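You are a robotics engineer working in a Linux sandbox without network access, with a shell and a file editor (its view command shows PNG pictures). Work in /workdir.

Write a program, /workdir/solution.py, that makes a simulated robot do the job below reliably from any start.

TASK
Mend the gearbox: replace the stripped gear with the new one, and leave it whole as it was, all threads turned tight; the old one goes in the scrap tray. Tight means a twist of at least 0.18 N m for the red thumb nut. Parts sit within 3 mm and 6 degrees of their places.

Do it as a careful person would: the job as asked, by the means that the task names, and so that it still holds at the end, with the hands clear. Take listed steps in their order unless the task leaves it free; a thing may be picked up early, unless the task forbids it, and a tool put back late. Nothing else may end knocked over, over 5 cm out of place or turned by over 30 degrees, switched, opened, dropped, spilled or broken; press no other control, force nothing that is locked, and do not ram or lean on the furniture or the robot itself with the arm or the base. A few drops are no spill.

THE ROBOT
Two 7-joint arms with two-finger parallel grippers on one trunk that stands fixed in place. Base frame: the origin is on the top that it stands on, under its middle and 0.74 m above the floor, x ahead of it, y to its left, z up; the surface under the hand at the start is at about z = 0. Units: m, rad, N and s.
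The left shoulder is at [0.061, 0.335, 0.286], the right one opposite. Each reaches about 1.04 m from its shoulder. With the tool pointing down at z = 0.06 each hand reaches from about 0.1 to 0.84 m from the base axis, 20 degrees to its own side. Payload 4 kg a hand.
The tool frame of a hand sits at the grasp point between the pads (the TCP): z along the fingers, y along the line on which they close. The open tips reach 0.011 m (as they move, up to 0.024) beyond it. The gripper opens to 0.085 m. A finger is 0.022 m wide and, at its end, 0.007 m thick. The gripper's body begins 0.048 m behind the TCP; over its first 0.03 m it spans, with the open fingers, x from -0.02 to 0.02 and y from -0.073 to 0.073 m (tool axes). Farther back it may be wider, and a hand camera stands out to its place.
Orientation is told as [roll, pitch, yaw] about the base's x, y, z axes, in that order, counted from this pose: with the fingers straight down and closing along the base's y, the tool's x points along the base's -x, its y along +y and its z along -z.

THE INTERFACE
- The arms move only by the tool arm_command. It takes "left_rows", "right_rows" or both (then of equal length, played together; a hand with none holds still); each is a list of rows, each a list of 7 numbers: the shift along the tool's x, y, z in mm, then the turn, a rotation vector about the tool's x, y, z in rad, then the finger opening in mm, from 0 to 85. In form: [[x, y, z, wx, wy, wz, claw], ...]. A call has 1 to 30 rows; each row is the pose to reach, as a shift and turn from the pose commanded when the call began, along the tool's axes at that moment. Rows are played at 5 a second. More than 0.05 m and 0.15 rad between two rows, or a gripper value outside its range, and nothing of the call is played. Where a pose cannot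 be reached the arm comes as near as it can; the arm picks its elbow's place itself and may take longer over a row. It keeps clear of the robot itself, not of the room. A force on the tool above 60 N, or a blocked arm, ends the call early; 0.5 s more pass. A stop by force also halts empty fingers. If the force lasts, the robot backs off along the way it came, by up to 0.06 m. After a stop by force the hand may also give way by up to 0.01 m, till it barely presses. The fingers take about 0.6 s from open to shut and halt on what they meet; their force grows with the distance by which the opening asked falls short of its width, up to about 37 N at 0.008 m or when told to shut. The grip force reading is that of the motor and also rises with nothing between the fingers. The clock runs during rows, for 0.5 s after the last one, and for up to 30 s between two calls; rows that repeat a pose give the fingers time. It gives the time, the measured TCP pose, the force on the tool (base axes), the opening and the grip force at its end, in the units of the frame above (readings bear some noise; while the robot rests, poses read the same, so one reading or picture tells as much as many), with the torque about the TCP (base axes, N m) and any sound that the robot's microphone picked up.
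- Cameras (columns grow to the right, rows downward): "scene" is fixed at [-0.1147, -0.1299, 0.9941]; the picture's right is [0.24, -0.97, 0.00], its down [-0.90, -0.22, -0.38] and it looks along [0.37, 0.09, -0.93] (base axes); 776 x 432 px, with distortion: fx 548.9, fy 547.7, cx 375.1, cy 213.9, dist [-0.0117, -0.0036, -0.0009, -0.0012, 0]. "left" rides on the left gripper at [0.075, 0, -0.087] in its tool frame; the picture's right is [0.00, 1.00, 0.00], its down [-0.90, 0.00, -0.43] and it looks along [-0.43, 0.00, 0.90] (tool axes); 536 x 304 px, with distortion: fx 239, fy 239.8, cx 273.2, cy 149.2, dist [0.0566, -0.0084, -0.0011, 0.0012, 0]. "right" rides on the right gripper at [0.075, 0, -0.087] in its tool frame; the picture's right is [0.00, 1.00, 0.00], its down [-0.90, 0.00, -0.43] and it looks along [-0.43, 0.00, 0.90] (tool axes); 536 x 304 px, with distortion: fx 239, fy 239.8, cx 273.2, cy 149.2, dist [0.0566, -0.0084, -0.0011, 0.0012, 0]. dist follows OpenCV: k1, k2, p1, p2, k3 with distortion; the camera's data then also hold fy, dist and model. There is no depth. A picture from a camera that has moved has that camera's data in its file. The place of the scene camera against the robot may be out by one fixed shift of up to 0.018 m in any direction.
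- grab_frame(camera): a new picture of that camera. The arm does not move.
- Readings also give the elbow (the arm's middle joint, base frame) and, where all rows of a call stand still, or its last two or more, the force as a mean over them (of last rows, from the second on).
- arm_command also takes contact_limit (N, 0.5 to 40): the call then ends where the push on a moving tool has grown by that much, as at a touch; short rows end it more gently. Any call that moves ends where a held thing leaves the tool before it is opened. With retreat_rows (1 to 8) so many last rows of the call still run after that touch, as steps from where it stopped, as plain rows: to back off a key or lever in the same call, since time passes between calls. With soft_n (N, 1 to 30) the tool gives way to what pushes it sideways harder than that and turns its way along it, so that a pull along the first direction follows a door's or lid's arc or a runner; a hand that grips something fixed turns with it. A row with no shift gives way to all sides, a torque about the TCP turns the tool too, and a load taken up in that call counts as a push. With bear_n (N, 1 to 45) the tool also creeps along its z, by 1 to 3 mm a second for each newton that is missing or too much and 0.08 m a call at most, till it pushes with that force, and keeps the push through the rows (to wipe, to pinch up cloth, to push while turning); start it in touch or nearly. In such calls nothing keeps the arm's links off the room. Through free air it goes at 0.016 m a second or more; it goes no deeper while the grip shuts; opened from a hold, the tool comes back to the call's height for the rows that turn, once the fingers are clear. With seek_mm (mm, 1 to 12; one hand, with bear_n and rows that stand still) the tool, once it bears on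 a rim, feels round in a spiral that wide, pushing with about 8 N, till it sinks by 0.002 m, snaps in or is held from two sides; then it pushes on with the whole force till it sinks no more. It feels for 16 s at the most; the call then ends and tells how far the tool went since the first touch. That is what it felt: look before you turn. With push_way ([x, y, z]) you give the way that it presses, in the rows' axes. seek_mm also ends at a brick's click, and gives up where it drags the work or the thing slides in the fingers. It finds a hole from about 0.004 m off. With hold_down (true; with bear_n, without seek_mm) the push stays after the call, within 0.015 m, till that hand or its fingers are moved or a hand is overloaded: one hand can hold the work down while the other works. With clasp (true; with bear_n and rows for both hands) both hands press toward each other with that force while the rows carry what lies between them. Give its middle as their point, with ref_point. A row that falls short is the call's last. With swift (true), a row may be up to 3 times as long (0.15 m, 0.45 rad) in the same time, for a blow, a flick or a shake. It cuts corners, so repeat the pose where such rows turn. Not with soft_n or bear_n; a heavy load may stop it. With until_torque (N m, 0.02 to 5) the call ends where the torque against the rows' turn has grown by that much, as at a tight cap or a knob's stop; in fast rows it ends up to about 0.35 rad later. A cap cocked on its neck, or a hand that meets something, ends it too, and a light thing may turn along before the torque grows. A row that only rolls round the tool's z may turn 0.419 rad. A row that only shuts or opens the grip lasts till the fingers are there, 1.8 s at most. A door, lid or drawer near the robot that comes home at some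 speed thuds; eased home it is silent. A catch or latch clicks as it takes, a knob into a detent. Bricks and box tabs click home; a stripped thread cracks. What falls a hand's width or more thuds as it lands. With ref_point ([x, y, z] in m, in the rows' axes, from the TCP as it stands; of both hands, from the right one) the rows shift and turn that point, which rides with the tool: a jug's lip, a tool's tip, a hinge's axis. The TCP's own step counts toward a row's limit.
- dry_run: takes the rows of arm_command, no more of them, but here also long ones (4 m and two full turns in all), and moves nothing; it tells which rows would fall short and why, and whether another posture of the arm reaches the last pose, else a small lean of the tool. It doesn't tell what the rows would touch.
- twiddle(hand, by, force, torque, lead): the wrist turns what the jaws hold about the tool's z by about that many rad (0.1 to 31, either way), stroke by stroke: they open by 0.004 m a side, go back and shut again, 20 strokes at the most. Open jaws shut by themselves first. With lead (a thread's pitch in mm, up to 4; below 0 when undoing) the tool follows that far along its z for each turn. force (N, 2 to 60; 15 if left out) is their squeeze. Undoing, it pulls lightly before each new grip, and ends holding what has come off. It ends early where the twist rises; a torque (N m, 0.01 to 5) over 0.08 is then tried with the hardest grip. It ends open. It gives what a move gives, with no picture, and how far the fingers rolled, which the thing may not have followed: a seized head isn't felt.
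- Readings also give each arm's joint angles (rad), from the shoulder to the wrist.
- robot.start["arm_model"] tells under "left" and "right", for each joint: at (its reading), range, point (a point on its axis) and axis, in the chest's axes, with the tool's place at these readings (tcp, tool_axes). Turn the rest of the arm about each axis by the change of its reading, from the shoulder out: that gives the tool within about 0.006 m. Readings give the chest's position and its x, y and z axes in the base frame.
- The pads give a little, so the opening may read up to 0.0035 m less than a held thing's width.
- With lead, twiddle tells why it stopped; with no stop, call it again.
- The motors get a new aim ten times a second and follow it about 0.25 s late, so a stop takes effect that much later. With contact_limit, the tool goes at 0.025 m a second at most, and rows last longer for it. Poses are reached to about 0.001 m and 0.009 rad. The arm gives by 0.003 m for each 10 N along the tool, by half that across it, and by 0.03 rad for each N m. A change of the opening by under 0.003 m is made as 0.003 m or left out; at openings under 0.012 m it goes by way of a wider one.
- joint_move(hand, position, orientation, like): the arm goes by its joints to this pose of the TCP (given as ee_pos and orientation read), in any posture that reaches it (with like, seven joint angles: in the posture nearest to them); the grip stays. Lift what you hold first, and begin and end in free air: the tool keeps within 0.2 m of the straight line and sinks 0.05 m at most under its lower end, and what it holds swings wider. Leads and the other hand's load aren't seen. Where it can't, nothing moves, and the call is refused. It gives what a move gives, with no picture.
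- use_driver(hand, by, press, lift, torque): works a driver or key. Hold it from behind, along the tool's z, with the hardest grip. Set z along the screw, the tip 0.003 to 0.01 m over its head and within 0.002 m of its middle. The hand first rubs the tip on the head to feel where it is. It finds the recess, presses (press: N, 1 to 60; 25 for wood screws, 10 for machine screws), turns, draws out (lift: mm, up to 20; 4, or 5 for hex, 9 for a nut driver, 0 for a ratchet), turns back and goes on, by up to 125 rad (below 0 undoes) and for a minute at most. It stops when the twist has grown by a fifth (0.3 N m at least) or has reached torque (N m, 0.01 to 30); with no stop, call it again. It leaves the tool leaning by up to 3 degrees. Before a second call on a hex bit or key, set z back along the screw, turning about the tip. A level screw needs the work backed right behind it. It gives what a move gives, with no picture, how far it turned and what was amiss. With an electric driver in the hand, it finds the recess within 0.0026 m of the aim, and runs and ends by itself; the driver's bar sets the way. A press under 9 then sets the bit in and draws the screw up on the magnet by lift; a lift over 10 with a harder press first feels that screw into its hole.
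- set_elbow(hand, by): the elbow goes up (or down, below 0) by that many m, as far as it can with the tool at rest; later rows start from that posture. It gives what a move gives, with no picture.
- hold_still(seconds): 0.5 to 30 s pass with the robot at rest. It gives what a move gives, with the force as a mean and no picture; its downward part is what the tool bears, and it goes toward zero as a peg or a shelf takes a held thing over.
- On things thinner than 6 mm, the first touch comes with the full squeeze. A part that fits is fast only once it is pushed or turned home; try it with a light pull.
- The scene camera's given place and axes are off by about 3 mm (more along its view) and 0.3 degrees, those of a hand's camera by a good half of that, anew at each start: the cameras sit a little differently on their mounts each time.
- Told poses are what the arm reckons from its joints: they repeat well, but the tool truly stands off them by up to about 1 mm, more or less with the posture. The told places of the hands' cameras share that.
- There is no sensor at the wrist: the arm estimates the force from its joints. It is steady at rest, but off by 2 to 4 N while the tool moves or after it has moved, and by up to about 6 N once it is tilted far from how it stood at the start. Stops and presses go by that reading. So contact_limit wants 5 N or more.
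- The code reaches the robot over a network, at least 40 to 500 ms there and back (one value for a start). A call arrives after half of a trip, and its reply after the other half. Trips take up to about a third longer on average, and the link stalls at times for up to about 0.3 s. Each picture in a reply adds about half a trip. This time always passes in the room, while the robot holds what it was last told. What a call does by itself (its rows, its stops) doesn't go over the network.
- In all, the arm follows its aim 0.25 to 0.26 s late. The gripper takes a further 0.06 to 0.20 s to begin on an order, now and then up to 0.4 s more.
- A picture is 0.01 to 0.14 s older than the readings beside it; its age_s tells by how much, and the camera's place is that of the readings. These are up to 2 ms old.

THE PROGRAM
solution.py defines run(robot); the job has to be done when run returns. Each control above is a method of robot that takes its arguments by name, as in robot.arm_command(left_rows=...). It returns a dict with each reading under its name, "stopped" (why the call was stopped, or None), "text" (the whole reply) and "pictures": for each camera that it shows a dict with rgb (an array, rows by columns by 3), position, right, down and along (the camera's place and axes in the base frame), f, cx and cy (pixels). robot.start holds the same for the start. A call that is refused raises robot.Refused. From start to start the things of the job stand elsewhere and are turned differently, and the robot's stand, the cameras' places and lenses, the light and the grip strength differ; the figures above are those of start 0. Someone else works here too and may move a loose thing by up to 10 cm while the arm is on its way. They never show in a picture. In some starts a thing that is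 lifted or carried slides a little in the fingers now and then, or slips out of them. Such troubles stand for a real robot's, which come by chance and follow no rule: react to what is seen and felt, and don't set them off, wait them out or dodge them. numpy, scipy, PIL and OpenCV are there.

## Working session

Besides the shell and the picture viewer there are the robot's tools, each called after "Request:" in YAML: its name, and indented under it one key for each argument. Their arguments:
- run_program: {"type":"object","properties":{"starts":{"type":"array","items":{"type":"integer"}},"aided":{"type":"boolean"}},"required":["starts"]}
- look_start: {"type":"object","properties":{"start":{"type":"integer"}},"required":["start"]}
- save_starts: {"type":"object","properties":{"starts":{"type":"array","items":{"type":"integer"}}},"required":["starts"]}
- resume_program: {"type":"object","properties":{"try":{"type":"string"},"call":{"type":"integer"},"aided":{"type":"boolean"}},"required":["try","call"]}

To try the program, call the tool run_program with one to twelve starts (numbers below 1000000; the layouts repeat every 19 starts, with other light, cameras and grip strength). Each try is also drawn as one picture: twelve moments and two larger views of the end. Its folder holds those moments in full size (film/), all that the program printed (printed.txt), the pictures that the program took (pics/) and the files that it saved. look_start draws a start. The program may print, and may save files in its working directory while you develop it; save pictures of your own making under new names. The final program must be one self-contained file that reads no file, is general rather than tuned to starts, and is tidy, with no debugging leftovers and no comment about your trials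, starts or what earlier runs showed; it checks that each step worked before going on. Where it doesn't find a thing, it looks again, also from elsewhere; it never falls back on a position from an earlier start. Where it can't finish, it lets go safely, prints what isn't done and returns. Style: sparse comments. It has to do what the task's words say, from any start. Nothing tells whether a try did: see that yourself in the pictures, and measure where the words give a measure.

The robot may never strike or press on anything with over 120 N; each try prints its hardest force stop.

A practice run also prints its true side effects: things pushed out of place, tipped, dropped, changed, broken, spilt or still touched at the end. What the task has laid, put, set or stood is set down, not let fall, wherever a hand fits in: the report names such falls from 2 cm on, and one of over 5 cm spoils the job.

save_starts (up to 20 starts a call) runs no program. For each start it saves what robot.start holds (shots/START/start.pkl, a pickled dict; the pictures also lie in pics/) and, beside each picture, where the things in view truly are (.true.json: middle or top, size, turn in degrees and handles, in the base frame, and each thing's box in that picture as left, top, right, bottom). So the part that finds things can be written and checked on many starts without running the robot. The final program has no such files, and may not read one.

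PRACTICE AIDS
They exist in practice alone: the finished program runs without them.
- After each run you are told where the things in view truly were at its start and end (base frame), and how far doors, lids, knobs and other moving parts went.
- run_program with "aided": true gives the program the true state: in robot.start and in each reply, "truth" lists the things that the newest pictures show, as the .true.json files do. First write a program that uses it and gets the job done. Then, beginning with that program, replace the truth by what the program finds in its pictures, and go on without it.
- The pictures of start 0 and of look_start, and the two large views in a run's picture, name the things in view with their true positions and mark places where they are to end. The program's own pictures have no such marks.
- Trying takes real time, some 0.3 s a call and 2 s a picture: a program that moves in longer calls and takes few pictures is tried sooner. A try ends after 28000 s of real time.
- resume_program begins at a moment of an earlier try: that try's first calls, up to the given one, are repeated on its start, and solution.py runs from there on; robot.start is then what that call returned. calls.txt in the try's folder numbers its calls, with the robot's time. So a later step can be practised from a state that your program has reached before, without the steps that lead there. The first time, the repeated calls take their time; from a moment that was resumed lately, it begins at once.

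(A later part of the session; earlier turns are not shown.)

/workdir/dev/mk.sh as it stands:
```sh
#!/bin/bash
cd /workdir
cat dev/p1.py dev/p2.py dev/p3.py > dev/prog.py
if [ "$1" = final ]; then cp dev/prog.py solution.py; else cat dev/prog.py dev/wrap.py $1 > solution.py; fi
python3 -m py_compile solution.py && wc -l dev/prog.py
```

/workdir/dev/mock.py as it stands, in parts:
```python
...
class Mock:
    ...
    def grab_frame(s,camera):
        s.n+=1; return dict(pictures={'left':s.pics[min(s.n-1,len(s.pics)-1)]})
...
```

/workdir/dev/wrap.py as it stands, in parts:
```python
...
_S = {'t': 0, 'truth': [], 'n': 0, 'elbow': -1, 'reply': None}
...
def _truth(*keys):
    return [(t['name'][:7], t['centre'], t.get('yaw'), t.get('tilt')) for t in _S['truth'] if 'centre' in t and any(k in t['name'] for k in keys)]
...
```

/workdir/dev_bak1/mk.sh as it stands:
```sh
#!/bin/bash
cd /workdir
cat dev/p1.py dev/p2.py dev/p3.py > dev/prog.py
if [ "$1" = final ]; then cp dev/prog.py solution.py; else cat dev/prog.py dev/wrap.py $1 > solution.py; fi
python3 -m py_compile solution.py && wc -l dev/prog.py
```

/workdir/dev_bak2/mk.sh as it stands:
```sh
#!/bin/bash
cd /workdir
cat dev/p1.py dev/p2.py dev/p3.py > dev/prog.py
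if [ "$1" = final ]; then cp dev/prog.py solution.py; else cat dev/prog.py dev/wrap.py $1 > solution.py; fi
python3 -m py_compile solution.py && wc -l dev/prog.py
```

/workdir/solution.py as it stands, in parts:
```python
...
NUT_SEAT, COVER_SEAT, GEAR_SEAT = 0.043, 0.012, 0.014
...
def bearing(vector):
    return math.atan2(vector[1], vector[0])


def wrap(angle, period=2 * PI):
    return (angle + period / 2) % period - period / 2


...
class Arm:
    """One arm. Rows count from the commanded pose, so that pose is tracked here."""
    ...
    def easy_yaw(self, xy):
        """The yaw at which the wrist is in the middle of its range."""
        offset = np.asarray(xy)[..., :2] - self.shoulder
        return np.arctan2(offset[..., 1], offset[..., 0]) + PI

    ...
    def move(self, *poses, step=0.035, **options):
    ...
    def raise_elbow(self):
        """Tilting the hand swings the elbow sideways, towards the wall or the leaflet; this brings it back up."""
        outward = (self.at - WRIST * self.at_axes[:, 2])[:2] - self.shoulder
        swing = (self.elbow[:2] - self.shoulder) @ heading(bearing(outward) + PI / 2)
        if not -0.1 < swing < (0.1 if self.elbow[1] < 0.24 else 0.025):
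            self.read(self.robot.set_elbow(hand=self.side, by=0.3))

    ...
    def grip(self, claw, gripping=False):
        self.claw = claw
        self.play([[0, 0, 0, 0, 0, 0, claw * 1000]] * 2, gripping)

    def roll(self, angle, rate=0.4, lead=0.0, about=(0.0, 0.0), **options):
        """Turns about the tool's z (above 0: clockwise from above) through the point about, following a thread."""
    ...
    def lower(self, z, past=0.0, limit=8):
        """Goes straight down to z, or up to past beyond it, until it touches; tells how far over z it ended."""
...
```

Request:
run_program:
  starts: [220,221,222,223,224,225,226,227,228,240]

```text
start 220: the program ran to its end; ended at 1229 s after 513 calls; force stops 0; side effects: none; picture: runs/049_start220/film.png
truly, at the start (base frame, m): steel pinion middle [0.14, -0.007, 0.024], turned -77.0 degrees; drive gear middle [0.14, -0.072, 0.024], turned -84.0 degrees; new gear middle [0.261, 0.122, 0.01], turned 145.0 degrees; gearbox cover middle [0.14, -0.045, 0.028], turned -90.0 degrees; red thumb nut middle [0.14, 0.023, 0.05], turned -90.0 degrees; red thumb nut middle [0.14, -0.113, 0.05], turned -90.0 degrees; stripped gear middle [0.14, -0.034, 0.024], turned -90.0 degrees; scrap tray top [-0.001, -0.197, 0.004], turned -79.0 degrees; leaflet middle [0.303, -0.158, 0.133], turned -91.0 degrees; leaflet middle [0.474, -0.655, 0.133], turned -90.0 degrees; gear pack middle [0.157, -0.44, 0.01], turned 7.0 degrees; red card box left lid wing middle [0.242, -0.558, 0.002], turned to 0.0 degrees (shut 90.0, open 0.0)
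truly, at the end (base frame, m): steel pinion middle [0.14, -0.007, 0.024], turned -65.0 degrees; drive gear middle [0.14, -0.072, 0.024], turned -89.0 degrees; new gear middle [0.14, -0.034, 0.024], turned 20.0 degrees; gearbox cover middle [0.14, -0.046, 0.027], turned -90.0 degrees; red thumb nut middle [0.14, 0.023, 0.05], turned -64.0 degrees; red thumb nut middle [0.14, -0.113, 0.05], turned -83.0 degrees; stripped gear middle [0.002, -0.201, 0.014], turned -149.0 degrees; scrap tray top [-0.001, -0.197, 0.004], turned -79.0 degrees; leaflet middle [0.303, -0.158, 0.133], turned -91.0 degrees; red card box lid middle [0.24, -0.655, 0.002], turned to -0.0 degrees (shut 90.0, open 0.0); red card box right lid wing middle [0.242, -0.752, 0.002], turned to 0.0 degrees (shut 90.0, open 0.0); leaflet middle [0.474, -0.655, 0.133], turned -90.0 degrees; red card box back wall middle [0.163, -0.655, 0.002], turned to -0.0 degrees (shut 90.0, open 0.0); red card box right back ear middle [0.162, -0.762, 0.002], turned to 0.0 degrees (shut 90.0, open 0.0); red card box lid flap middle [0.312, -0.655, 0.002], turned to 0.0 degrees (shut 90.0, open 0.0); red card box left lid wing middle [0.242, -0.558, 0.002], turned to 0.0 degrees (shut 90.0, open 0.0)
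truly, parts that move: red card box left lid wing turns from 90 (shut) to 0 (open) degrees: 0 at the start, 0 to 0 on the way, 0 at the end; red card box lid turns from 90 (shut) to 0 (open) degrees: -0 at the start, -0 to -0 on the way, -0 at the end; red card box lid flap turns from 90 (shut) to 0 (open) degrees: 0 at the start, 0 to 0 on the way, 0 at the end; red card box left back ear turns from 90 (shut) to 0 (open) degrees: 0 at the start, 0 to 0 on the way, 0 at the end; red card box back wall turns from 90 (shut) to 0 (open) degrees: -0 at the start, -0 to -0 on the way, -0 at the end; red card box right lid wing turns from 90 (shut) to 0 (open) degrees: 0 at the start, 0 to 0 on the way, 0 at the end; red card box right back ear turns from 90 (shut) to 0 (open) degrees: 0 at the start, 0 to 0 on the way, 0 at the end
the cover is not where it was; trying again
The gearbox is mended.

start 221: the program ran to its end; ended at 879 s after 443 calls; force stops 0; side effects: none; picture: runs/049_start221/film.png
truly, at the start (base frame, m): steel pinion middle [0.14, -0.007, 0.024], turned -77.0 degrees; drive gear middle [0.14, -0.072, 0.024], turned -84.0 degrees; gearbox cover middle [0.14, -0.045, 0.028], turned -90.0 degrees; red thumb nut middle [0.14, 0.023, 0.05], turned -90.0 degrees; red thumb nut middle [0.14, -0.113, 0.05], turned -90.0 degrees; stripped gear middle [0.14, -0.034, 0.024], turned -90.0 degrees; scrap tray top [-0.003, -0.153, 0.004], turned -128.0 degrees; leaflet middle [0.304, -0.137, 0.133], turned -88.0 degrees
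truly, at the end (base frame, m): steel pinion middle [0.14, -0.007, 0.024], turned -78.0 degrees; drive gear middle [0.14, -0.072, 0.024], turned -85.0 degrees; new gear middle [0.14, -0.034, 0.024], turned 111.0 degrees; gearbox cover middle [0.14, -0.045, 0.027], turned -90.0 degrees; red thumb nut middle [0.14, 0.023, 0.05], turned -51.0 degrees; red thumb nut middle [0.14, -0.113, 0.05], turned -69.0 degrees; stripped gear middle [0.001, -0.155, 0.014], turned -130.0 degrees; scrap tray top [-0.003, -0.153, 0.004], turned -128.0 degrees; leaflet middle [0.304, -0.137, 0.133], turned -88.0 degrees; red card box lid middle [0.24, -0.655, 0.002], turned to -0.0 degrees (shut 90.0, open 0.0); red card box right lid wing middle [0.242, -0.752, 0.002], turned to 0.0 degrees (shut 90.0, open 0.0); leaflet middle [0.474, -0.655, 0.133], turned -90.0 degrees; red card box back wall middle [0.163, -0.655, 0.002], turned to -0.0 degrees (shut 90.0, open 0.0); red card box right back ear middle [0.162, -0.762, 0.002], turned to 0.0 degrees (shut 90.0, open 0.0); red card box lid flap middle [0.312, -0.655, 0.002], turned to 0.0 degrees (shut 90.0, open 0.0); red card box left lid wing middle [0.242, -0.558, 0.002], turned to 0.0 degrees (shut 90.0, open 0.0)
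truly, parts that move: red card box lid turns from 90 (shut) to 0 (open) degrees: -0 at the start, -0 to -0 on the way, -0 at the end; red card box right lid wing turns from 90 (shut) to 0 (open) degrees: 0 at the start, 0 to 0 on the way, 0 at the end; red card box back wall turns from 90 (shut) to 0 (open) degrees: -0 at the start, -0 to -0 on the way, -0 at the end; red card box right back ear turns from 90 (shut) to 0 (open) degrees: 0 at the start, 0 to 0 on the way, 0 at the end; red card box lid flap turns from 90 (shut) to 0 (open) degrees: 0 at the start, 0 to 0 on the way, 0 at the end; red card box left lid wing turns from 90 (shut) to 0 (open) degrees: 0 at the start, 0 to 0 on the way, 0 at the end
The gearbox is mended.

start 222: the program ran to its end; ended at 827 s after 422 calls; force stops 0; side effects: none; picture: runs/049_start222/film.png
truly, at the start (base frame, m): steel pinion middle [0.19, -0.057, 0.024], turned -77.0 degrees; drive gear middle [0.19, -0.122, 0.024], turned -84.0 degrees; new gear middle [0.265, 0.064, 0.01], turned 101.0 degrees; gearbox cover middle [0.19, -0.095, 0.028], turned -90.0 degrees; red thumb nut middle [0.19, -0.027, 0.05], turned -90.0 degrees; red thumb nut middle [0.19, -0.163, 0.05], turned -90.0 degrees; stripped gear middle [0.19, -0.084, 0.024], turned -90.0 degrees; scrap tray top [0.207, -0.293, 0.004], turned -29.0 degrees; leaflet middle [0.524, -0.705, 0.133], turned -90.0 degrees; red card box left lid wing middle [0.292, -0.608, 0.002], turned to 0.0 degrees (shut 90.0, open 0.0); leaflet middle [0.451, -0.179, 0.133], turned -103.0 degrees; red card box lid flap middle [0.362, -0.705, 0.002], turned to 0.0 degrees (shut 90.0, open 0.0); gear pack middle [0.207, -0.49, 0.01], turned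 7.0 degrees; red card box left back ear middle [0.212, -0.598, 0.002], turned to 0.0 degrees (shut 90.0, open 0.0); red card box lid middle [0.29, -0.705, 0.002], turned to -0.0 degrees (shut 90.0, open 0.0); red card box back wall middle [0.213, -0.705, 0.002], turned to -0.0 degrees (shut 90.0, open 0.0)
truly, at the end (base frame, m): steel pinion middle [0.19, -0.057, 0.024], turned -90.0 degrees; drive gear middle [0.19, -0.122, 0.024], turned -91.0 degrees; new gear middle [0.19, -0.085, 0.024], turned 69.0 degrees; gearbox cover middle [0.19, -0.095, 0.027], turned -90.0 degrees; red thumb nut middle [0.19, -0.027, 0.05], turned -63.0 degrees; red thumb nut middle [0.19, -0.163, 0.05], turned -76.0 degrees; stripped gear middle [0.206, -0.295, 0.014], turned -77.0 degrees; scrap tray top [0.207, -0.293, 0.004], turned -29.0 degrees; red card box back wall middle [0.213, -0.705, 0.002], turned to -0.0 degrees (shut 90.0, open 0.0); red card box lid middle [0.29, -0.705, 0.002], turned to -0.0 degrees (shut 90.0, open 0.0); red card box middle [0.13, -0.705, 0.002], turned -90.0 degrees; leaflet middle [0.451, -0.179, 0.133], turned -103.0 degrees; red card box left back ear middle [0.212, -0.598, 0.002], turned to 0.0 degrees (shut 90.0, open 0.0); red card box right back ear middle [0.212, -0.812, 0.002], turned to 0.0 degrees (shut 90.0, open 0.0); red card box left lid wing middle [0.292, -0.608, 0.002], turned to 0.0 degrees (shut 90.0, open 0.0); red card box right lid wing middle [0.292, -0.802, 0.002], turned to 0.0 degrees (shut 90.0, open 0.0)
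truly, parts that move: red card box left lid wing turns from 90 (shut) to 0 (open) degrees: 0 at the start, 0 to 0 on the way, 0 at the end; red card box lid flap turns from 90 (shut) to 0 (open) degrees: 0 at the start, 0 to 0 on the way, 0 at the end; red card box left back ear turns from 90 (shut) to 0 (open) degrees: 0 at the start, 0 to 0 on the way, 0 at the end; red card box lid turns from 90 (shut) to 0 (open) degrees: -0 at the start, -0 to -0 on the way, -0 at the end; red card box back wall turns from 90 (shut) to 0 (open) degrees: -0 at the start, -0 to -0 on the way, -0 at the end; red card box right lid wing turns from 90 (shut) to 0 (open) degrees: 0 at the start, 0 to 0 on the way, 0 at the end; red card box left side turns from 90 (shut) to 0 (open) degrees: 0 at the start, 0 to 0 on the way, 0 at the end; red card box left front ear turns from 90 (shut) to 0 (open) degrees: -0 at the start, -0 to -0 on the way, -0 at the end
The gearbox is mended.

start 223: the program ran to its end; ended at 922 s after 398 calls; force stops 0; side effects: none; picture: runs/049_start223/film.png
truly, at the start (base frame, m): steel pinion middle [0.19, -0.057, 0.024], turned -77.0 degrees; drive gear middle [0.19, -0.122, 0.024], turned -84.0 degrees; gearbox cover middle [0.19, -0.095, 0.028], turned -90.0 degrees; red thumb nut middle [0.19, -0.027, 0.05], turned -90.0 degrees; stripped gear middle [0.19, -0.084, 0.024], turned -90.0 degrees; scrap tray top [0.211, -0.278, 0.004], turned 32.0 degrees; leaflet middle [0.524, -0.705, 0.133], turned -90.0 degrees; red card box lid flap middle [0.362, -0.705, 0.002], turned to 0.0 degrees (shut 90.0, open 0.0); red card box left lid wing middle [0.292, -0.608, 0.002], turned to 0.0 degrees (shut 90.0, open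 0.0); red card box lid middle [0.29, -0.705, 0.002], turned to -0.0 degrees (shut 90.0, open 0.0); leaflet middle [0.423, -0.183, 0.133], turned -86.0 degrees; red card box left back ear middle [0.212, -0.598, 0.002], turned to 0.0 degrees (shut 90.0, open 0.0); red card box right lid wing middle [0.292, -0.802, 0.002], turned to 0.0 degrees (shut 90.0, open 0.0); red card box back wall middle [0.213, -0.705, 0.002], turned to -0.0 degrees (shut 90.0, open 0.0); red card box right back ear middle [0.212, -0.812, 0.002], turned to 0.0 degrees (shut 90.0, open 0.0); red card box left side middle [0.131, -0.598, 0.002], turned to 0.0 degrees (shut 90.0, open 0.0)
truly, at the end (base frame, m): steel pinion middle [0.19, -0.057, 0.024], turned -77.0 degrees; drive gear middle [0.19, -0.122, 0.024], turned -84.0 degrees; new gear middle [0.19, -0.085, 0.024], turned 56.0 degrees; gearbox cover middle [0.19, -0.096, 0.027], turned -90.0 degrees; red thumb nut middle [0.19, -0.027, 0.05], turned -58.0 degrees; red thumb nut middle [0.19, -0.163, 0.05], turned -68.0 degrees; stripped gear middle [0.211, -0.279, 0.014], turned -76.0 degrees; scrap tray top [0.211, -0.278, 0.004], turned 32.0 degrees; red card box back wall middle [0.213, -0.705, 0.002], turned to -0.0 degrees (shut 90.0, open 0.0); leaflet middle [0.423, -0.183, 0.133], turned -86.0 degrees; red card box lid middle [0.29, -0.705, 0.002], turned to -0.0 degrees (shut 90.0, open 0.0); red card box middle [0.131, -0.705, 0.002], turned -90.0 degrees; red card box left back ear middle [0.212, -0.598, 0.002], turned to 0.0 degrees (shut 90.0, open 0.0); red card box right back ear middle [0.212, -0.812, 0.002], turned to 0.0 degrees (shut 90.0, open 0.0); red card box left lid wing middle [0.292, -0.608, 0.002],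 turned to 0.0 degrees (shut 90.0, open 0.0); red card box right lid wing middle [0.292, -0.802, 0.002], turned to 0.0 degrees (shut 90.0, open 0.0)
truly, parts that move: red card box lid flap turns from 90 (shut) to 0 (open) degrees: 0 at the start, 0 to 0 on the way, 0 at the end; red card box left lid wing turns from 90 (shut) to 0 (open) degrees: 0 at the start, 0 to 0 on the way, 0 at the end; red card box lid turns from 90 (shut) to 0 (open) degrees: -0 at the start, -0 to -0 on the way, -0 at the end; red card box left back ear turns from 90 (shut) to 0 (open) degrees: 0 at the start, 0 to 0 on the way, 0 at the end; red card box right lid wing turns from 90 (shut) to 0 (open) degrees: 0 at the start, 0 to 0 on the way, 0 at the end; red card box back wall turns from 90 (shut) to 0 (open) degrees: -0 at the start, -0 to -0 on the way, -0 at the end; red card box right back ear turns from 90 (shut) to 0 (open) degrees: 0 at the start, 0 to 0 on the way, 0 at the end; red card box left side turns from 90 (shut) to 0 (open) degrees: 0 at the start, 0 to 0 on the way, 0 at the end
The gearbox is mended.

start 224: the program ran to its end; ended at 901 s after 419 calls; force stops 0; side effects: none; picture: runs/049_start224/film.png
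truly, at the start (base frame, m): steel pinion middle [0.19, -0.057, 0.024], turned -77.0 degrees; drive gear middle [0.19, -0.122, 0.024], turned -84.0 degrees; new gear middle [0.288, -0.162, 0.01], turned -158.0 degrees; gearbox cover middle [0.19, -0.095, 0.028], turned -90.0 degrees; red thumb nut middle [0.19, -0.027, 0.05], turned -90.0 degrees; red thumb nut middle [0.19, -0.163, 0.05], turned -90.0 degrees; stripped gear middle [0.19, -0.084, 0.024], turned -90.0 degrees; scrap tray top [0.206, -0.267, 0.004], turned -173.0 degrees; leaflet middle [0.437, -0.129, 0.133], turned -94.0 degrees; gear pack middle [0.207, -0.49, 0.01], turned 7.0 degrees; red card box left lid wing middle [0.292, -0.608, 0.002], turned to 0.0 degrees (shut 90.0, open 0.0); leaflet middle [0.524, -0.705, 0.133], turned -90.0 degrees; red card box left back ear middle [0.212, -0.598, 0.002], turned to 0.0 degrees (shut 90.0, open 0.0); red card box lid flap middle [0.362, -0.705, 0.002], turned to 0.0 degrees (shut 90.0, open 0.0); red card box lid middle [0.29, -0.705, 0.002], turned to -0.0 degrees (shut 90.0, open 0.0); red card box left side middle [0.13, -0.598, 0.002], turned to 0.0 degrees (shut 90.0, open 0.0)
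truly, at the end (base frame, m): steel pinion middle [0.19, -0.057, 0.024], turned -75.0 degrees; drive gear middle [0.19, -0.122, 0.024], turned -82.0 degrees; new gear middle [0.19, -0.085, 0.024], turned -110.0 degrees; gearbox cover middle [0.19, -0.095, 0.027], turned -90.0 degrees; red thumb nut middle [0.19, -0.027, 0.05], turned -52.0 degrees; red thumb nut middle [0.19, -0.163, 0.05], turned -77.0 degrees; stripped gear middle [0.206, -0.267, 0.014], turned -76.0 degrees; scrap tray top [0.206, -0.267, 0.004], turned -173.0 degrees; leaflet middle [0.437, -0.129, 0.133], turned -94.0 degrees; red card box back wall middle [0.213, -0.705, 0.002], turned to -0.0 degrees (shut 90.0, open 0.0); red card box lid middle [0.29, -0.705, 0.002], turned to -0.0 degrees (shut 90.0, open 0.0); red card box middle [0.13, -0.705, 0.002], turned -90.0 degrees; red card box left back ear middle [0.212, -0.598, 0.002], turned to 0.0 degrees (shut 90.0, open 0.0); red card box right back ear middle [0.212, -0.812, 0.002], turned to 0.0 degrees (shut 90.0, open 0.0); red card box left lid wing middle [0.292, -0.608, 0.002], turned to 0.0 degrees (shut 90.0, open 0.0); red card box right lid wing middle [0.292, -0.802, 0.002], turned to 0.0 degrees (shut 90.0, open 0.0)
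truly, parts that move: red card box left lid wing turns from 90 (shut) to 0 (open) degrees: 0 at the start, 0 to 0 on the way, 0 at the end; red card box left back ear turns from 90 (shut) to 0 (open) degrees: 0 at the start, 0 to 0 on the way, 0 at the end; red card box lid flap turns from 90 (shut) to 0 (open) degrees: 0 at the start, 0 to 0 on the way, 0 at the end; red card box lid turns from 90 (shut) to 0 (open) degrees: -0 at the start, -0 to -0 on the way, -0 at the end; red card box left side turns from 90 (shut) to 0 (open) degrees: 0 at the start, 0 to 0 on the way, 0 at the end; red card box back wall turns from 90 (shut) to 0 (open) degrees: -0 at the start, -0 to -0 on the way, -0 at the end; red card box right back ear turns from 90 (shut) to 0 (open) degrees: 0 at the start, 0 to 0 on the way, 0 at the end; red card box right lid wing turns from 90 (shut) to 0 (open) degrees: 0 at the start, 0 to 0 on the way, 0 at the end
The gearbox is mended.

start 225: the program ran to its end; ended at 808 s after 422 calls; force stops 0; side effects: none; picture: runs/049_start225/film.png
truly, at the start (base frame, m): steel pinion middle [0.19, -0.057, 0.024], turned -77.0 degrees; drive gear middle [0.19, -0.122, 0.024], turned -84.0 degrees; new gear middle [0.158, 0.066, 0.01], turned -160.0 degrees; gearbox cover middle [0.19, -0.095, 0.028], turned -90.0 degrees; red thumb nut middle [0.19, -0.027, 0.05], turned -90.0 degrees; red thumb nut middle [0.19, -0.163, 0.05], turned -90.0 degrees; stripped gear middle [0.19, -0.084, 0.024], turned -90.0 degrees; scrap tray top [0.196, -0.304, 0.004], turned -100.0 degrees; leaflet middle [0.433, -0.069, 0.133], turned -108.0 degrees; leaflet middle [0.524, -0.705, 0.133], turned -90.0 degrees; red card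 box lid flap middle [0.362, -0.705, 0.002], turned to 0.0 degrees (shut 90.0, open 0.0)
truly, at the end (base frame, m): steel pinion middle [0.19, -0.057, 0.024], turned -77.0 degrees; drive gear middle [0.19, -0.122, 0.024], turned -83.0 degrees; new gear middle [0.19, -0.085, 0.024], turned 172.0 degrees; gearbox cover middle [0.19, -0.096, 0.027], turned -90.0 degrees; red thumb nut middle [0.19, -0.027, 0.05], turned -75.0 degrees; red thumb nut middle [0.19, -0.163, 0.05], turned -74.0 degrees; stripped gear middle [0.197, -0.304, 0.014], turned -78.0 degrees; scrap tray top [0.196, -0.304, 0.004], turned -100.0 degrees; leaflet middle [0.433, -0.069, 0.133], turned -108.0 degrees; red card box back wall middle [0.213, -0.705, 0.002], turned to -0.0 degrees (shut 90.0, open 0.0); red card box lid middle [0.29, -0.705, 0.002], turned to -0.0 degrees (shut 90.0, open 0.0); red card box middle [0.131, -0.705, 0.002], turned -90.0 degrees; red card box left back ear middle [0.212, -0.598, 0.002], turned to 0.0 degrees (shut 90.0, open 0.0); red card box right back ear middle [0.212, -0.812, 0.002], turned to 0.0 degrees (shut 90.0, open 0.0); red card box left lid wing middle [0.292, -0.608, 0.002], turned to 0.0 degrees (shut 90.0, open 0.0); red card box right lid wing middle [0.292, -0.802, 0.002], turned to 0.0 degrees (shut 90.0, open 0.0)
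truly, parts that move: red card box lid flap turns from 90 (shut) to 0 (open) degrees: 0 at the start, 0 to 0 on the way, 0 at the end; red card box back wall turns from 90 (shut) to 0 (open) degrees: -0 at the start, -0 to -0 on the way, -0 at the end; red card box lid turns from 90 (shut) to 0 (open) degrees: -0 at the start, -0 to -0 on the way, -0 at the end; red card box right back ear turns from 90 (shut) to 0 (open) degrees: 0 at the start, 0 to 0 on the way, 0 at the end; red card box right lid wing turns from 90 (shut) to 0 (open) degrees: 0 at the start, 0 to 0 on the way, 0 at the end; red card box left side turns from 90 (shut) to 0 (open) degrees: 0 at the start, 0 to 0 on the way, 0 at the end; red card box left front ear turns from 90 (shut) to 0 (open) degrees: -0 at the start, -0 to -0 on the way, -0 at the end; red card box left back ear turns from 90 (shut) to 0 (open) degrees: 0 at the start, 0 to 0 on the way, 0 at the end
The gearbox is mended.

start 226: the program ran to its end; ended at 817 s after 420 calls; force stops 0; side effects: none; picture: runs/049_start226/film.png
truly, at the start (base frame, m): steel pinion middle [0.19, -0.057, 0.024], turned -77.0 degrees; drive gear middle [0.19, -0.122, 0.024], turned -84.0 degrees; new gear middle [0.11, -0.024, 0.01], turned 153.0 degrees; gearbox cover middle [0.19, -0.095, 0.028], turned -90.0 degrees; red thumb nut middle [0.19, -0.027, 0.05], turned -90.0 degrees; red thumb nut middle [0.19, -0.163, 0.05], turned -90.0 degrees; stripped gear middle [0.19, -0.084, 0.024], turned -90.0 degrees; scrap tray top [0.172, -0.277, 0.004], turned -84.0 degrees; leaflet middle [0.445, -0.079, 0.133], turned -108.0 degrees; leaflet middle [0.524, -0.705, 0.133], turned -90.0 degrees; red card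 box left lid wing middle [0.292, -0.608, 0.002], turned to 0.0 degrees (shut 90.0, open 0.0); gear pack middle [0.207, -0.49, 0.01], turned 7.0 degrees; red card box lid flap middle [0.362, -0.705, 0.002], turned to 0.0 degrees (shut 90.0, open 0.0); red card box lid middle [0.29, -0.705, 0.002], turned to -0.0 degrees (shut 90.0, open 0.0); red card box back wall middle [0.213, -0.705, 0.002], turned to -0.0 degrees (shut 90.0, open 0.0); red card box left side middle [0.13, -0.598, 0.002], turned to 0.0 degrees (shut 90.0, open 0.0)
truly, at the end (base frame, m): steel pinion middle [0.19, -0.057, 0.024], turned -78.0 degrees; drive gear middle [0.19, -0.122, 0.024], turned -84.0 degrees; new gear middle [0.19, -0.085, 0.024], turned 93.0 degrees; gearbox cover middle [0.191, -0.094, 0.027], turned -90.0 degrees; red thumb nut middle [0.19, -0.027, 0.05], turned -56.0 degrees; red thumb nut middle [0.19, -0.163, 0.05], turned -73.0 degrees; stripped gear middle [0.173, -0.277, 0.014], turned -24.0 degrees; scrap tray top [0.172, -0.277, 0.004], turned -84.0 degrees; leaflet middle [0.445, -0.079, 0.133], turned -108.0 degrees; red card box back wall middle [0.213, -0.705, 0.002], turned to -0.0 degrees (shut 90.0, open 0.0); red card box lid middle [0.29, -0.705, 0.002], turned to -0.0 degrees (shut 90.0, open 0.0); red card box middle [0.13, -0.705, 0.002], turned -90.0 degrees; red card box left back ear middle [0.212, -0.598, 0.002], turned to 0.0 degrees (shut 90.0, open 0.0); red card box right back ear middle [0.212, -0.812, 0.002], turned to 0.0 degrees (shut 90.0, open 0.0); red card box left lid wing middle [0.292, -0.608, 0.002], turned to 0.0 degrees (shut 90.0, open 0.0); red card box right lid wing middle [0.292, -0.802, 0.002], turned to 0.0 degrees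 (shut 90.0, open 0.0)
truly, parts that move: red card box left lid wing turns from 90 (shut) to 0 (open) degrees: 0 at the start, 0 to 0 on the way, 0 at the end; red card box lid flap turns from 90 (shut) to 0 (open) degrees: 0 at the start, 0 to 0 on the way, 0 at the end; red card box lid turns from 90 (shut) to 0 (open) degrees: -0 at the start, -0 to -0 on the way, -0 at the end; red card box back wall turns from 90 (shut) to 0 (open) degrees: -0 at the start, -0 to -0 on the way, -0 at the end; red card box left side turns from 90 (shut) to 0 (open) degrees: 0 at the start, 0 to 0 on the way, 0 at the end; red card box right back ear turns from 90 (shut) to 0 (open) degrees: 0 at the start, 0 to 0 on the way, 0 at the end; red card box right lid wing turns from 90 (shut) to 0 (open) degrees: 0 at the start, 0 to 0 on the way, 0 at the end; red card box left front ear turns from 90 (shut) to 0 (open) degrees: -0 at the start, -0 to -0 on the way, -0 at the end
The gearbox is mended.

start 227: the program ran to its end; ended at 933 s after 476 calls; force stops 0; side effects: none; picture: runs/049_start227/film.png
truly, at the start (base frame, m): steel pinion middle [0.19, -0.007, 0.024], turned -77.0 degrees; drive gear middle [0.19, -0.072, 0.024], turned -84.0 degrees; new gear middle [0.131, 0.112, 0.01], turned 9.0 degrees; gearbox cover middle [0.19, -0.045, 0.028], turned -90.0 degrees; red thumb nut middle [0.19, 0.023, 0.05], turned -90.0 degrees; red thumb nut middle [0.19, -0.113, 0.05], turned -90.0 degrees; stripped gear middle [0.19, -0.034, 0.024], turned -90.0 degrees; scrap tray top [0.07, -0.139, 0.004], turned -61.0 degrees; leaflet middle [0.438, -0.115, 0.133], turned -80.0 degrees
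truly, at the end (base frame, m): steel pinion middle [0.19, -0.007, 0.024], turned -79.0 degrees; drive gear middle [0.19, -0.072, 0.024], turned -86.0 degrees; new gear middle [0.19, -0.034, 0.024], turned -36.0 degrees; gearbox cover middle [0.19, -0.046, 0.027], turned -90.0 degrees; red thumb nut middle [0.19, 0.023, 0.05], turned -55.0 degrees; red thumb nut middle [0.19, -0.113, 0.05], turned -74.0 degrees; stripped gear middle [0.074, -0.14, 0.014], turned -89.0 degrees; scrap tray top [0.07, -0.139, 0.004], turned -61.0 degrees; leaflet middle [0.438, -0.115, 0.133], turned -80.0 degrees; red card box back wall middle [0.213, -0.655, 0.002], turned to -0.0 degrees (shut 90.0, open 0.0); red card box right back ear middle [0.212, -0.762, 0.002], turned to 0.0 degrees (shut 90.0, open 0.0); red card box lid middle [0.29, -0.655, 0.002], turned to -0.0 degrees (shut 90.0, open 0.0); red card box right lid wing middle [0.292, -0.752, 0.002], turned to 0.0 degrees (shut 90.0, open 0.0); red card box middle [0.13, -0.655, 0.002], turned -90.0 degrees; red card box right side middle [0.13, -0.762, 0.002], turned to 0.0 degrees (shut 90.0, open 0.0); red card box lid flap middle [0.362, -0.655, 0.002], turned to 0.0 degrees (shut 90.0, open 0.0)
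truly, parts that move: red card box back wall turns from 90 (shut) to 0 (open) degrees: -0 at the start, -0 to -0 on the way, -0 at the end; red card box right back ear turns from 90 (shut) to 0 (open) degrees: 0 at the start, 0 to 0 on the way, 0 at the end; red card box lid turns from 90 (shut) to 0 (open) degrees: -0 at the start, -0 to -0 on the way, -0 at the end; red card box right lid wing turns from 90 (shut) to 0 (open) degrees: 0 at the start, 0 to 0 on the way, 0 at the end; red card box right side turns from 90 (shut) to 0 (open) degrees: 0 at the start, 0 to 0 on the way, 0 at the end; red card box lid flap turns from 90 (shut) to 0 (open) degrees: 0 at the start, 0 to 0 on the way, 0 at the end; red card box left back ear turns from 90 (shut) to 0 (open) degrees: 0 at the start, 0 to 0 on the way, 0 at the end; red card box left side turns from 90 (shut) to 0 (open) degrees: 0 at the start, 0 to 0 on the way, 0 at the end
the new gear cannot be gripped as it stands; trying again
The gearbox is mended.

start 228: the program ran to its end; ended at 983 s after 471 calls; force stops 0; side effects: none; picture: runs/049_start228/film.png
truly, at the start (base frame, m): steel pinion middle [0.19, -0.007, 0.024], turned -77.0 degrees; drive gear middle [0.19, -0.072, 0.024], turned -84.0 degrees; new gear middle [0.112, 0.124, 0.01], turned -161.0 degrees; gearbox cover middle [0.19, -0.045, 0.028], turned -90.0 degrees; red thumb nut middle [0.19, 0.023, 0.05], turned -90.0 degrees; red thumb nut middle [0.19, -0.113, 0.05], turned -90.0 degrees; stripped gear middle [0.19, -0.034, 0.024], turned -90.0 degrees; scrap tray top [0.188, -0.22, 0.004], turned -98.0 degrees; leaflet middle [0.411, -0.157, 0.133], turned -105.0 degrees; scrap tray middle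 [0.188, -0.22, 0.011], turned -98.0 degrees; gear pack middle [0.207, -0.44, 0.01], turned 7.0 degrees; leaflet middle [0.524, -0.655, 0.133], turned -90.0 degrees; red card box left lid wing middle [0.292, -0.558, 0.002], turned to 0.0 degrees (shut 90.0, open 0.0)
truly, at the end (base frame, m): steel pinion middle [0.19, -0.007, 0.024], turned -78.0 degrees; drive gear middle [0.19, -0.073, 0.024], turned -83.0 degrees; new gear middle [0.19, -0.034, 0.024], turned -169.0 degrees; gearbox cover middle [0.19, -0.045, 0.027], turned -90.0 degrees; red thumb nut middle [0.19, 0.023, 0.05], turned -56.0 degrees; red thumb nut middle [0.19, -0.113, 0.05], turned -72.0 degrees; stripped gear middle [0.189, -0.22, 0.014], turned -80.0 degrees; scrap tray top [0.188, -0.22, 0.004], turned -98.0 degrees; leaflet middle [0.411, -0.157, 0.133], turned -105.0 degrees; red card box back wall middle [0.213, -0.655, 0.002], turned to -0.0 degrees (shut 90.0, open 0.0); red card box right back ear middle [0.212, -0.762, 0.002], turned to 0.0 degrees (shut 90.0, open 0.0); red card box lid middle [0.29, -0.655, 0.002], turned to -0.0 degrees (shut 90.0, open 0.0); red card box right lid wing middle [0.292, -0.752, 0.002], turned to 0.0 degrees (shut 90.0, open 0.0); red card box middle [0.131, -0.655, 0.002], turned -90.0 degrees; red card box right side middle [0.131, -0.762, 0.002], turned to 0.0 degrees (shut 90.0, open 0.0); red card box lid flap middle [0.362, -0.655, 0.002], turned to 0.0 degrees (shut 90.0, open 0.0)
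truly, parts that move: red card box left lid wing turns from 90 (shut) to 0 (open) degrees: 0 at the start, 0 to 0 on the way, 0 at the end; red card box lid turns from 90 (shut) to 0 (open) degrees: -0 at the start, -0 to -0 on the way, -0 at the end; red card box lid flap turns from 90 (shut) to 0 (open) degrees: 0 at the start, 0 to 0 on the way, 0 at the end; red card box back wall turns from 90 (shut) to 0 (open) degrees: -0 at the start, -0 to -0 on the way, -0 at the end; red card box right back ear turns from 90 (shut) to 0 (open) degrees: 0 at the start, 0 to 0 on the way, 0 at the end; red card box right lid wing turns from 90 (shut) to 0 (open) degrees: 0 at the start, 0 to 0 on the way, 0 at the end; red card box right side turns from 90 (shut) to 0 (open) degrees: 0 at the start, 0 to 0 on the way, 0 at the end
the stripped gear slipped out; trying again
The gearbox is mended.

start 240: the program ran to its end; ended at 1033 s after 483 calls; force stops 0; side effects: none; picture: runs/049_start240/film.png
truly, at the start (base frame, m): steel pinion middle [0.14, -0.007, 0.024], turned -77.0 degrees; drive gear middle [0.14, -0.072, 0.024], turned -84.0 degrees; gearbox cover middle [0.14, -0.045, 0.028], turned -90.0 degrees; red thumb nut middle [0.14, 0.023, 0.05], turned -90.0 degrees; red thumb nut middle [0.14, -0.113, 0.05], turned -90.0 degrees; stripped gear middle [0.14, -0.034, 0.024], turned -90.0 degrees; scrap tray top [-0.003, -0.153, 0.004], turned -128.0 degrees; leaflet middle [0.304, -0.137, 0.133], turned -88.0 degrees; leaflet middle [0.474, -0.655, 0.133], turned -90.0 degrees; gear pack middle [0.157, -0.44, 0.01], turned 7.0 degrees
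truly, at the end (base frame, m): steel pinion middle [0.14, -0.007, 0.024], turned -82.0 degrees; drive gear middle [0.14, -0.072, 0.024], turned -86.0 degrees; new gear middle [0.14, -0.035, 0.024], turned 96.0 degrees; gearbox cover middle [0.14, -0.045, 0.027], turned -90.0 degrees; red thumb nut middle [0.14, 0.023, 0.05], turned -76.0 degrees; red thumb nut middle [0.14, -0.113, 0.05], turned -73.0 degrees; stripped gear middle [0.002, -0.154, 0.014], turned -119.0 degrees; scrap tray top [-0.003, -0.153, 0.004], turned -128.0 degrees; leaflet middle [0.304, -0.137, 0.133], turned -88.0 degrees; red card box lid middle [0.24, -0.655, 0.002], turned to -0.0 degrees (shut 90.0, open 0.0); red card box right lid wing middle [0.242, -0.752, 0.002], turned to 0.0 degrees (shut 90.0, open 0.0); leaflet middle [0.474, -0.655, 0.133], turned -90.0 degrees; red card box back wall middle [0.163, -0.655, 0.002], turned to -0.0 degrees (shut 90.0, open 0.0); red card box right back ear middle [0.162, -0.762, 0.002], turned to 0.0 degrees (shut 90.0, open 0.0); red card box lid flap middle [0.312, -0.655, 0.002], turned to 0.0 degrees (shut 90.0, open 0.0); red card box left lid wing middle [0.242, -0.558, 0.002], turned to 0.0 degrees (shut 90.0, open 0.0)
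truly, parts that move: red card box lid turns from 90 (shut) to 0 (open) degrees: -0 at the start, -0 to -0 on the way, -0 at the end; red card box left lid wing turns from 90 (shut) to 0 (open) degrees: 0 at the start, 0 to 0 on the way, 0 at the end; red card box left back ear turns from 90 (shut) to 0 (open) degrees: 0 at the start, 0 to 0 on the way, 0 at the end; red card box right lid wing turns from 90 (shut) to 0 (open) degrees: 0 at the start, 0 to 0 on the way, 0 at the end; red card box back wall turns from 90 (shut) to 0 (open) degrees: -0 at the start, -0 to -0 on the way, -0 at the end; red card box right back ear turns from 90 (shut) to 0 (open) degrees: 0 at the start, 0 to 0 on the way, 0 at the end; red card box lid flap turns from 90 (shut) to 0 (open) degrees: 0 at the start, 0 to 0 on the way, 0 at the end
the new gear cannot be gripped as it stands; trying again
The gearbox is mended.
```

```bash
cd /workdir; cat dev/meas.py; grep -l 'MEAS\|torque curve\|undo' runs/*/printed.txt runs/*/log.txt 2>/dev/null | head
```

```text
import sys; sys.path.insert(0,'dev')
from vis import *
def panel(path,x0,x1,y0,y1,z,res=0.0002):
    c=load(path); im=rect(c,x0,x1,y0,y1,z,res)[:,:,::-1].copy()
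    im=cv2.convertScaleAbs(im,alpha=1.4)
    for x in np.arange(np.ceil(x0*100),x1*100):
        r=int((x1-x/100)/res); cv2.line(im,(0,r),(8,r),(0,255,255)); cv2.putText(im,'%d'%(x*10),(9,r+4),0,0.33,(0,255,255))
    for y in np.arange(np.ceil(y0*100),y1*100):
        r=int((y1-y/100)/res); cv2.line(im,(r,0),(r,8),(0,255,255)); cv2.putText(im,'%d'%(y*10),(r-8,18),0,0.33,(0,255,255))
    for x in np.arange(np.ceil(x0*100),x1*100):
        for y in np.arange(np.ceil(y0*100),y1*100): cv2.circle(im,(int((y1-y/100)/res),int((x1-x/100)/res)),1,(0,255,255),-1)
    return im
a=panel('runs/007_start0/pics/072_left.png',0.145,0.235,-0.155,0.065,0.004)
b=panel('runs/008_start0/pics/090_left.png',0.235,0.31,-0.14,0.08,0.031)
c=panel('runs/009_start0/pics/146_left.png',0.19,0.30,0.02,0.24,0.008)
w=min(a.shape[1],b.shape[1],c.shape[1])
cv2.imwrite('pics/t.png',np.vstack([a[:,:w],b[:,:w],c[:,:w]]))
```

```bash
cd /workdir; tail -2 runs/041_start17/calls.txt; grep measure_gearbox runs/041_start17/log.txt | cut -c1-220; cat > /tmp/twist.py <<'E'

def _run(robot):
    a = Arm(robot, 'left'); easy = a.easy_yaw(a.at); a.yaw = easy + wrap(bearing(-a.axes[:, 0]) - easy)
    def nuts():
        robot.grab_frame(camera='left'); return [(t[1], t[2]) for t in _truth('nut')]
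    def series(sign, n=10):
        out = []
        for _ in range(n):
            a.roll(sign * 0.1, 0.05, gripping=True); out.append(_S['reply']['left_ft_torque'][2])
        return np.array(out)
    for stud in ([0.19, -0.0268], [0.19, -0.1628]):
        z = NUT_SEAT + 0.0278; y0 = a.easy_yaw(stud) + 0.8
        a.claw = 0.038
        a.move(np.array([*stud, y0, 0.16, 0])); a.raise_elbow(); a.move(np.array([*stud, y0, z + 0.03, 0])); print('before', nuts())
        a.lower(z)
        free = series(1, 14); a.roll(-1.4); a.move(np.array([*stud, y0, z, 0]))
        a.grip(0, gripping=True); g = _S['reply']['left_grip_force']
        held = series(1, 14); a.grip(0.038); print('after', nuts())
        print('grip', g, 'open', free, '\nshut', held, '\ntwist %.3f +- %.3f' % ((held - free)[2:].mean(), (held - free)[2:].std() / 12 ** 0.5))
        a.move(np.array([*stud, a.yaw, z + 0.04, 0]))
E
cp solution.py /tmp/final_solution.py; dev/mk.sh /tmp/twist.py
```

```text
550 1233.9 s arm_command
551 1236.2 s arm_command
[24 58] measure_gearbox -> None (array([ 0.027 ,  1.4263, -2.6412,  4.0811, -0.4217,  0.1898]), array([ 0.1899, -0.027 ,  0.19  , -0.1631]), array([ 0.19  , -0.095 ,  1.5716])) cpu 1.1
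1543 dev/prog.py
```

Request:
resume_program:
  try: "041_start17"
  call: 551
  aided: true

```text
start 17: the program ran to its end; ended at 1361 s after 77 calls; force stops 0; side effects: none; picture: runs/050_start17/film.png
truly, at the start (base frame, m): steel pinion middle [0.19, -0.057, 0.024], turned -77.0 degrees; drive gear middle [0.19, -0.122, 0.024], turned -84.0 degrees; new gear middle [0.11, -0.024, 0.01], turned 153.0 degrees; gearbox cover middle [0.19, -0.095, 0.028], turned -90.0 degrees; red thumb nut middle [0.19, -0.027, 0.05], turned -90.0 degrees; red thumb nut middle [0.19, -0.163, 0.05], turned -90.0 degrees; stripped gear middle [0.19, -0.084, 0.024], turned -90.0 degrees; scrap tray top [0.172, -0.277, 0.004], turned -84.0 degrees; leaflet middle [0.445, -0.079, 0.133], turned -108.0 degrees; leaflet middle [0.524, -0.705, 0.133], turned -90.0 degrees; red card box left lid wing middle [0.292, -0.608, 0.002], turned to 0.0 degrees (shut 90.0, open 0.0); red card box lid flap middle [0.362, -0.705, 0.002], turned to 0.0 degrees (shut 90.0, open 0.0); red card box left back ear middle [0.212, -0.598, 0.002], turned to 0.0 degrees (shut 90.0, open 0.0); red card box lid middle [0.29, -0.705, 0.002], turned to -0.0 degrees (shut 90.0, open 0.0); scrap tray middle [0.172, -0.277, 0.011], turned -84.0 degrees; red card box back wall middle [0.213, -0.705, 0.002], turned to -0.0 degrees (shut 90.0, open 0.0)
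truly, at the end (base frame, m): steel pinion middle [0.19, -0.057, 0.024], turned -76.0 degrees; drive gear middle [0.19, -0.122, 0.024], turned -82.0 degrees; new gear middle [0.19, -0.084, 0.024], turned 86.0 degrees; gearbox cover middle [0.19, -0.096, 0.027], turned -90.0 degrees; red thumb nut middle [0.19, -0.027, 0.05], turned -70.0 degrees; red thumb nut middle [0.19, -0.163, 0.05], turned -116.0 degrees; stripped gear middle [0.173, -0.28, 0.014], turned 20.0 degrees; scrap tray top [0.173, -0.278, 0.004], turned -84.0 degrees; scrap tray middle [0.173, -0.278, 0.011], turned -84.0 degrees; leaflet middle [0.445, -0.079, 0.133], turned -108.0 degrees; gear pack middle [0.207, -0.49, 0.01], turned 7.0 degrees; motor pack middle [0.112, -0.49, 0.012], turned -6.0 degrees; red card box back wall middle [0.213, -0.705, 0.002], turned to -0.0 degrees (shut 90.0, open 0.0); red card box lid middle [0.29, -0.705, 0.002], turned to -0.0 degrees (shut 90.0, open 0.0); red card box middle [0.131, -0.705, 0.002], turned -90.0 degrees; red card box left back ear middle [0.212, -0.598, 0.002], turned to 0.0 degrees (shut 90.0, open 0.0)
truly, parts that move: red card box left lid wing turns from 90 (shut) to 0 (open) degrees: 0 at the start, 0 to 0 on the way, 0 at the end; red card box lid flap turns from 90 (shut) to 0 (open) degrees: 0 at the start, 0 to 0 on the way, 0 at the end; red card box left back ear turns from 90 (shut) to 0 (open) degrees: 0 at the start, 0 to 0 on the way, 0 at the end; red card box lid turns from 90 (shut) to 0 (open) degrees: -0 at the start, -0 to -0 on the way, -0 at the end; red card box back wall turns from 90 (shut) to 0 (open) degrees: -0 at the start, -0 to -0 on the way, -0 at the end; red card box right lid wing turns from 90 (shut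) to 0 (open) degrees: 0 at the start, 0 to 0 on the way, 0 at the end; red card box left side turns from 90 (shut) to 0 (open) degrees: 0 at the start, 0 to 0 on the way, 0 at the end; red card box left front ear turns from 90 (shut) to 0 (open) degrees: -0 at the start, -0 to -0 on the way, -0 at the end
before [([0.19, -0.027, 0.05], -59.0), ([0.19, -0.163, 0.05], -114.0)]
after [([0.19, -0.027, 0.05], -70.0), ([0.19, -0.163, 0.05], -114.0)]
grip 30.5 open [-0.02  0.25  0.24  0.02  0.01  0.1   0.32  0.22  0.11  0.05  0.    0.03 -0.1  -0.07] 
shut [ 0.34  0.2   0.13  0.28  0.47  0.44  0.27  0.06  0.07 -0.05  0.22  0.3   0.23  0.1 ] 
twist 0.132 +- 0.059
before [([0.19, -0.027, 0.05], -70.0), ([0.19, -0.163, 0.05], -114.0)]
after [([0.19, -0.027, 0.05], -70.0), ([0.19, -0.163, 0.05], -116.0)]
grip 30.8 open [-0.01 -0.12  0.03  0.02 -0.03 -0.02  0.17  0.05 -0.08 -0.17 -0.05  0.02 -0.11 -0.02] 
shut [0.05 0.43 0.36 0.14 0.03 0.04 0.14 0.43 0.07 0.09 0.01 0.08 0.3  0.27] 
twist 0.179 +- 0.041
elbow y max 0.1568 cpu 1
```

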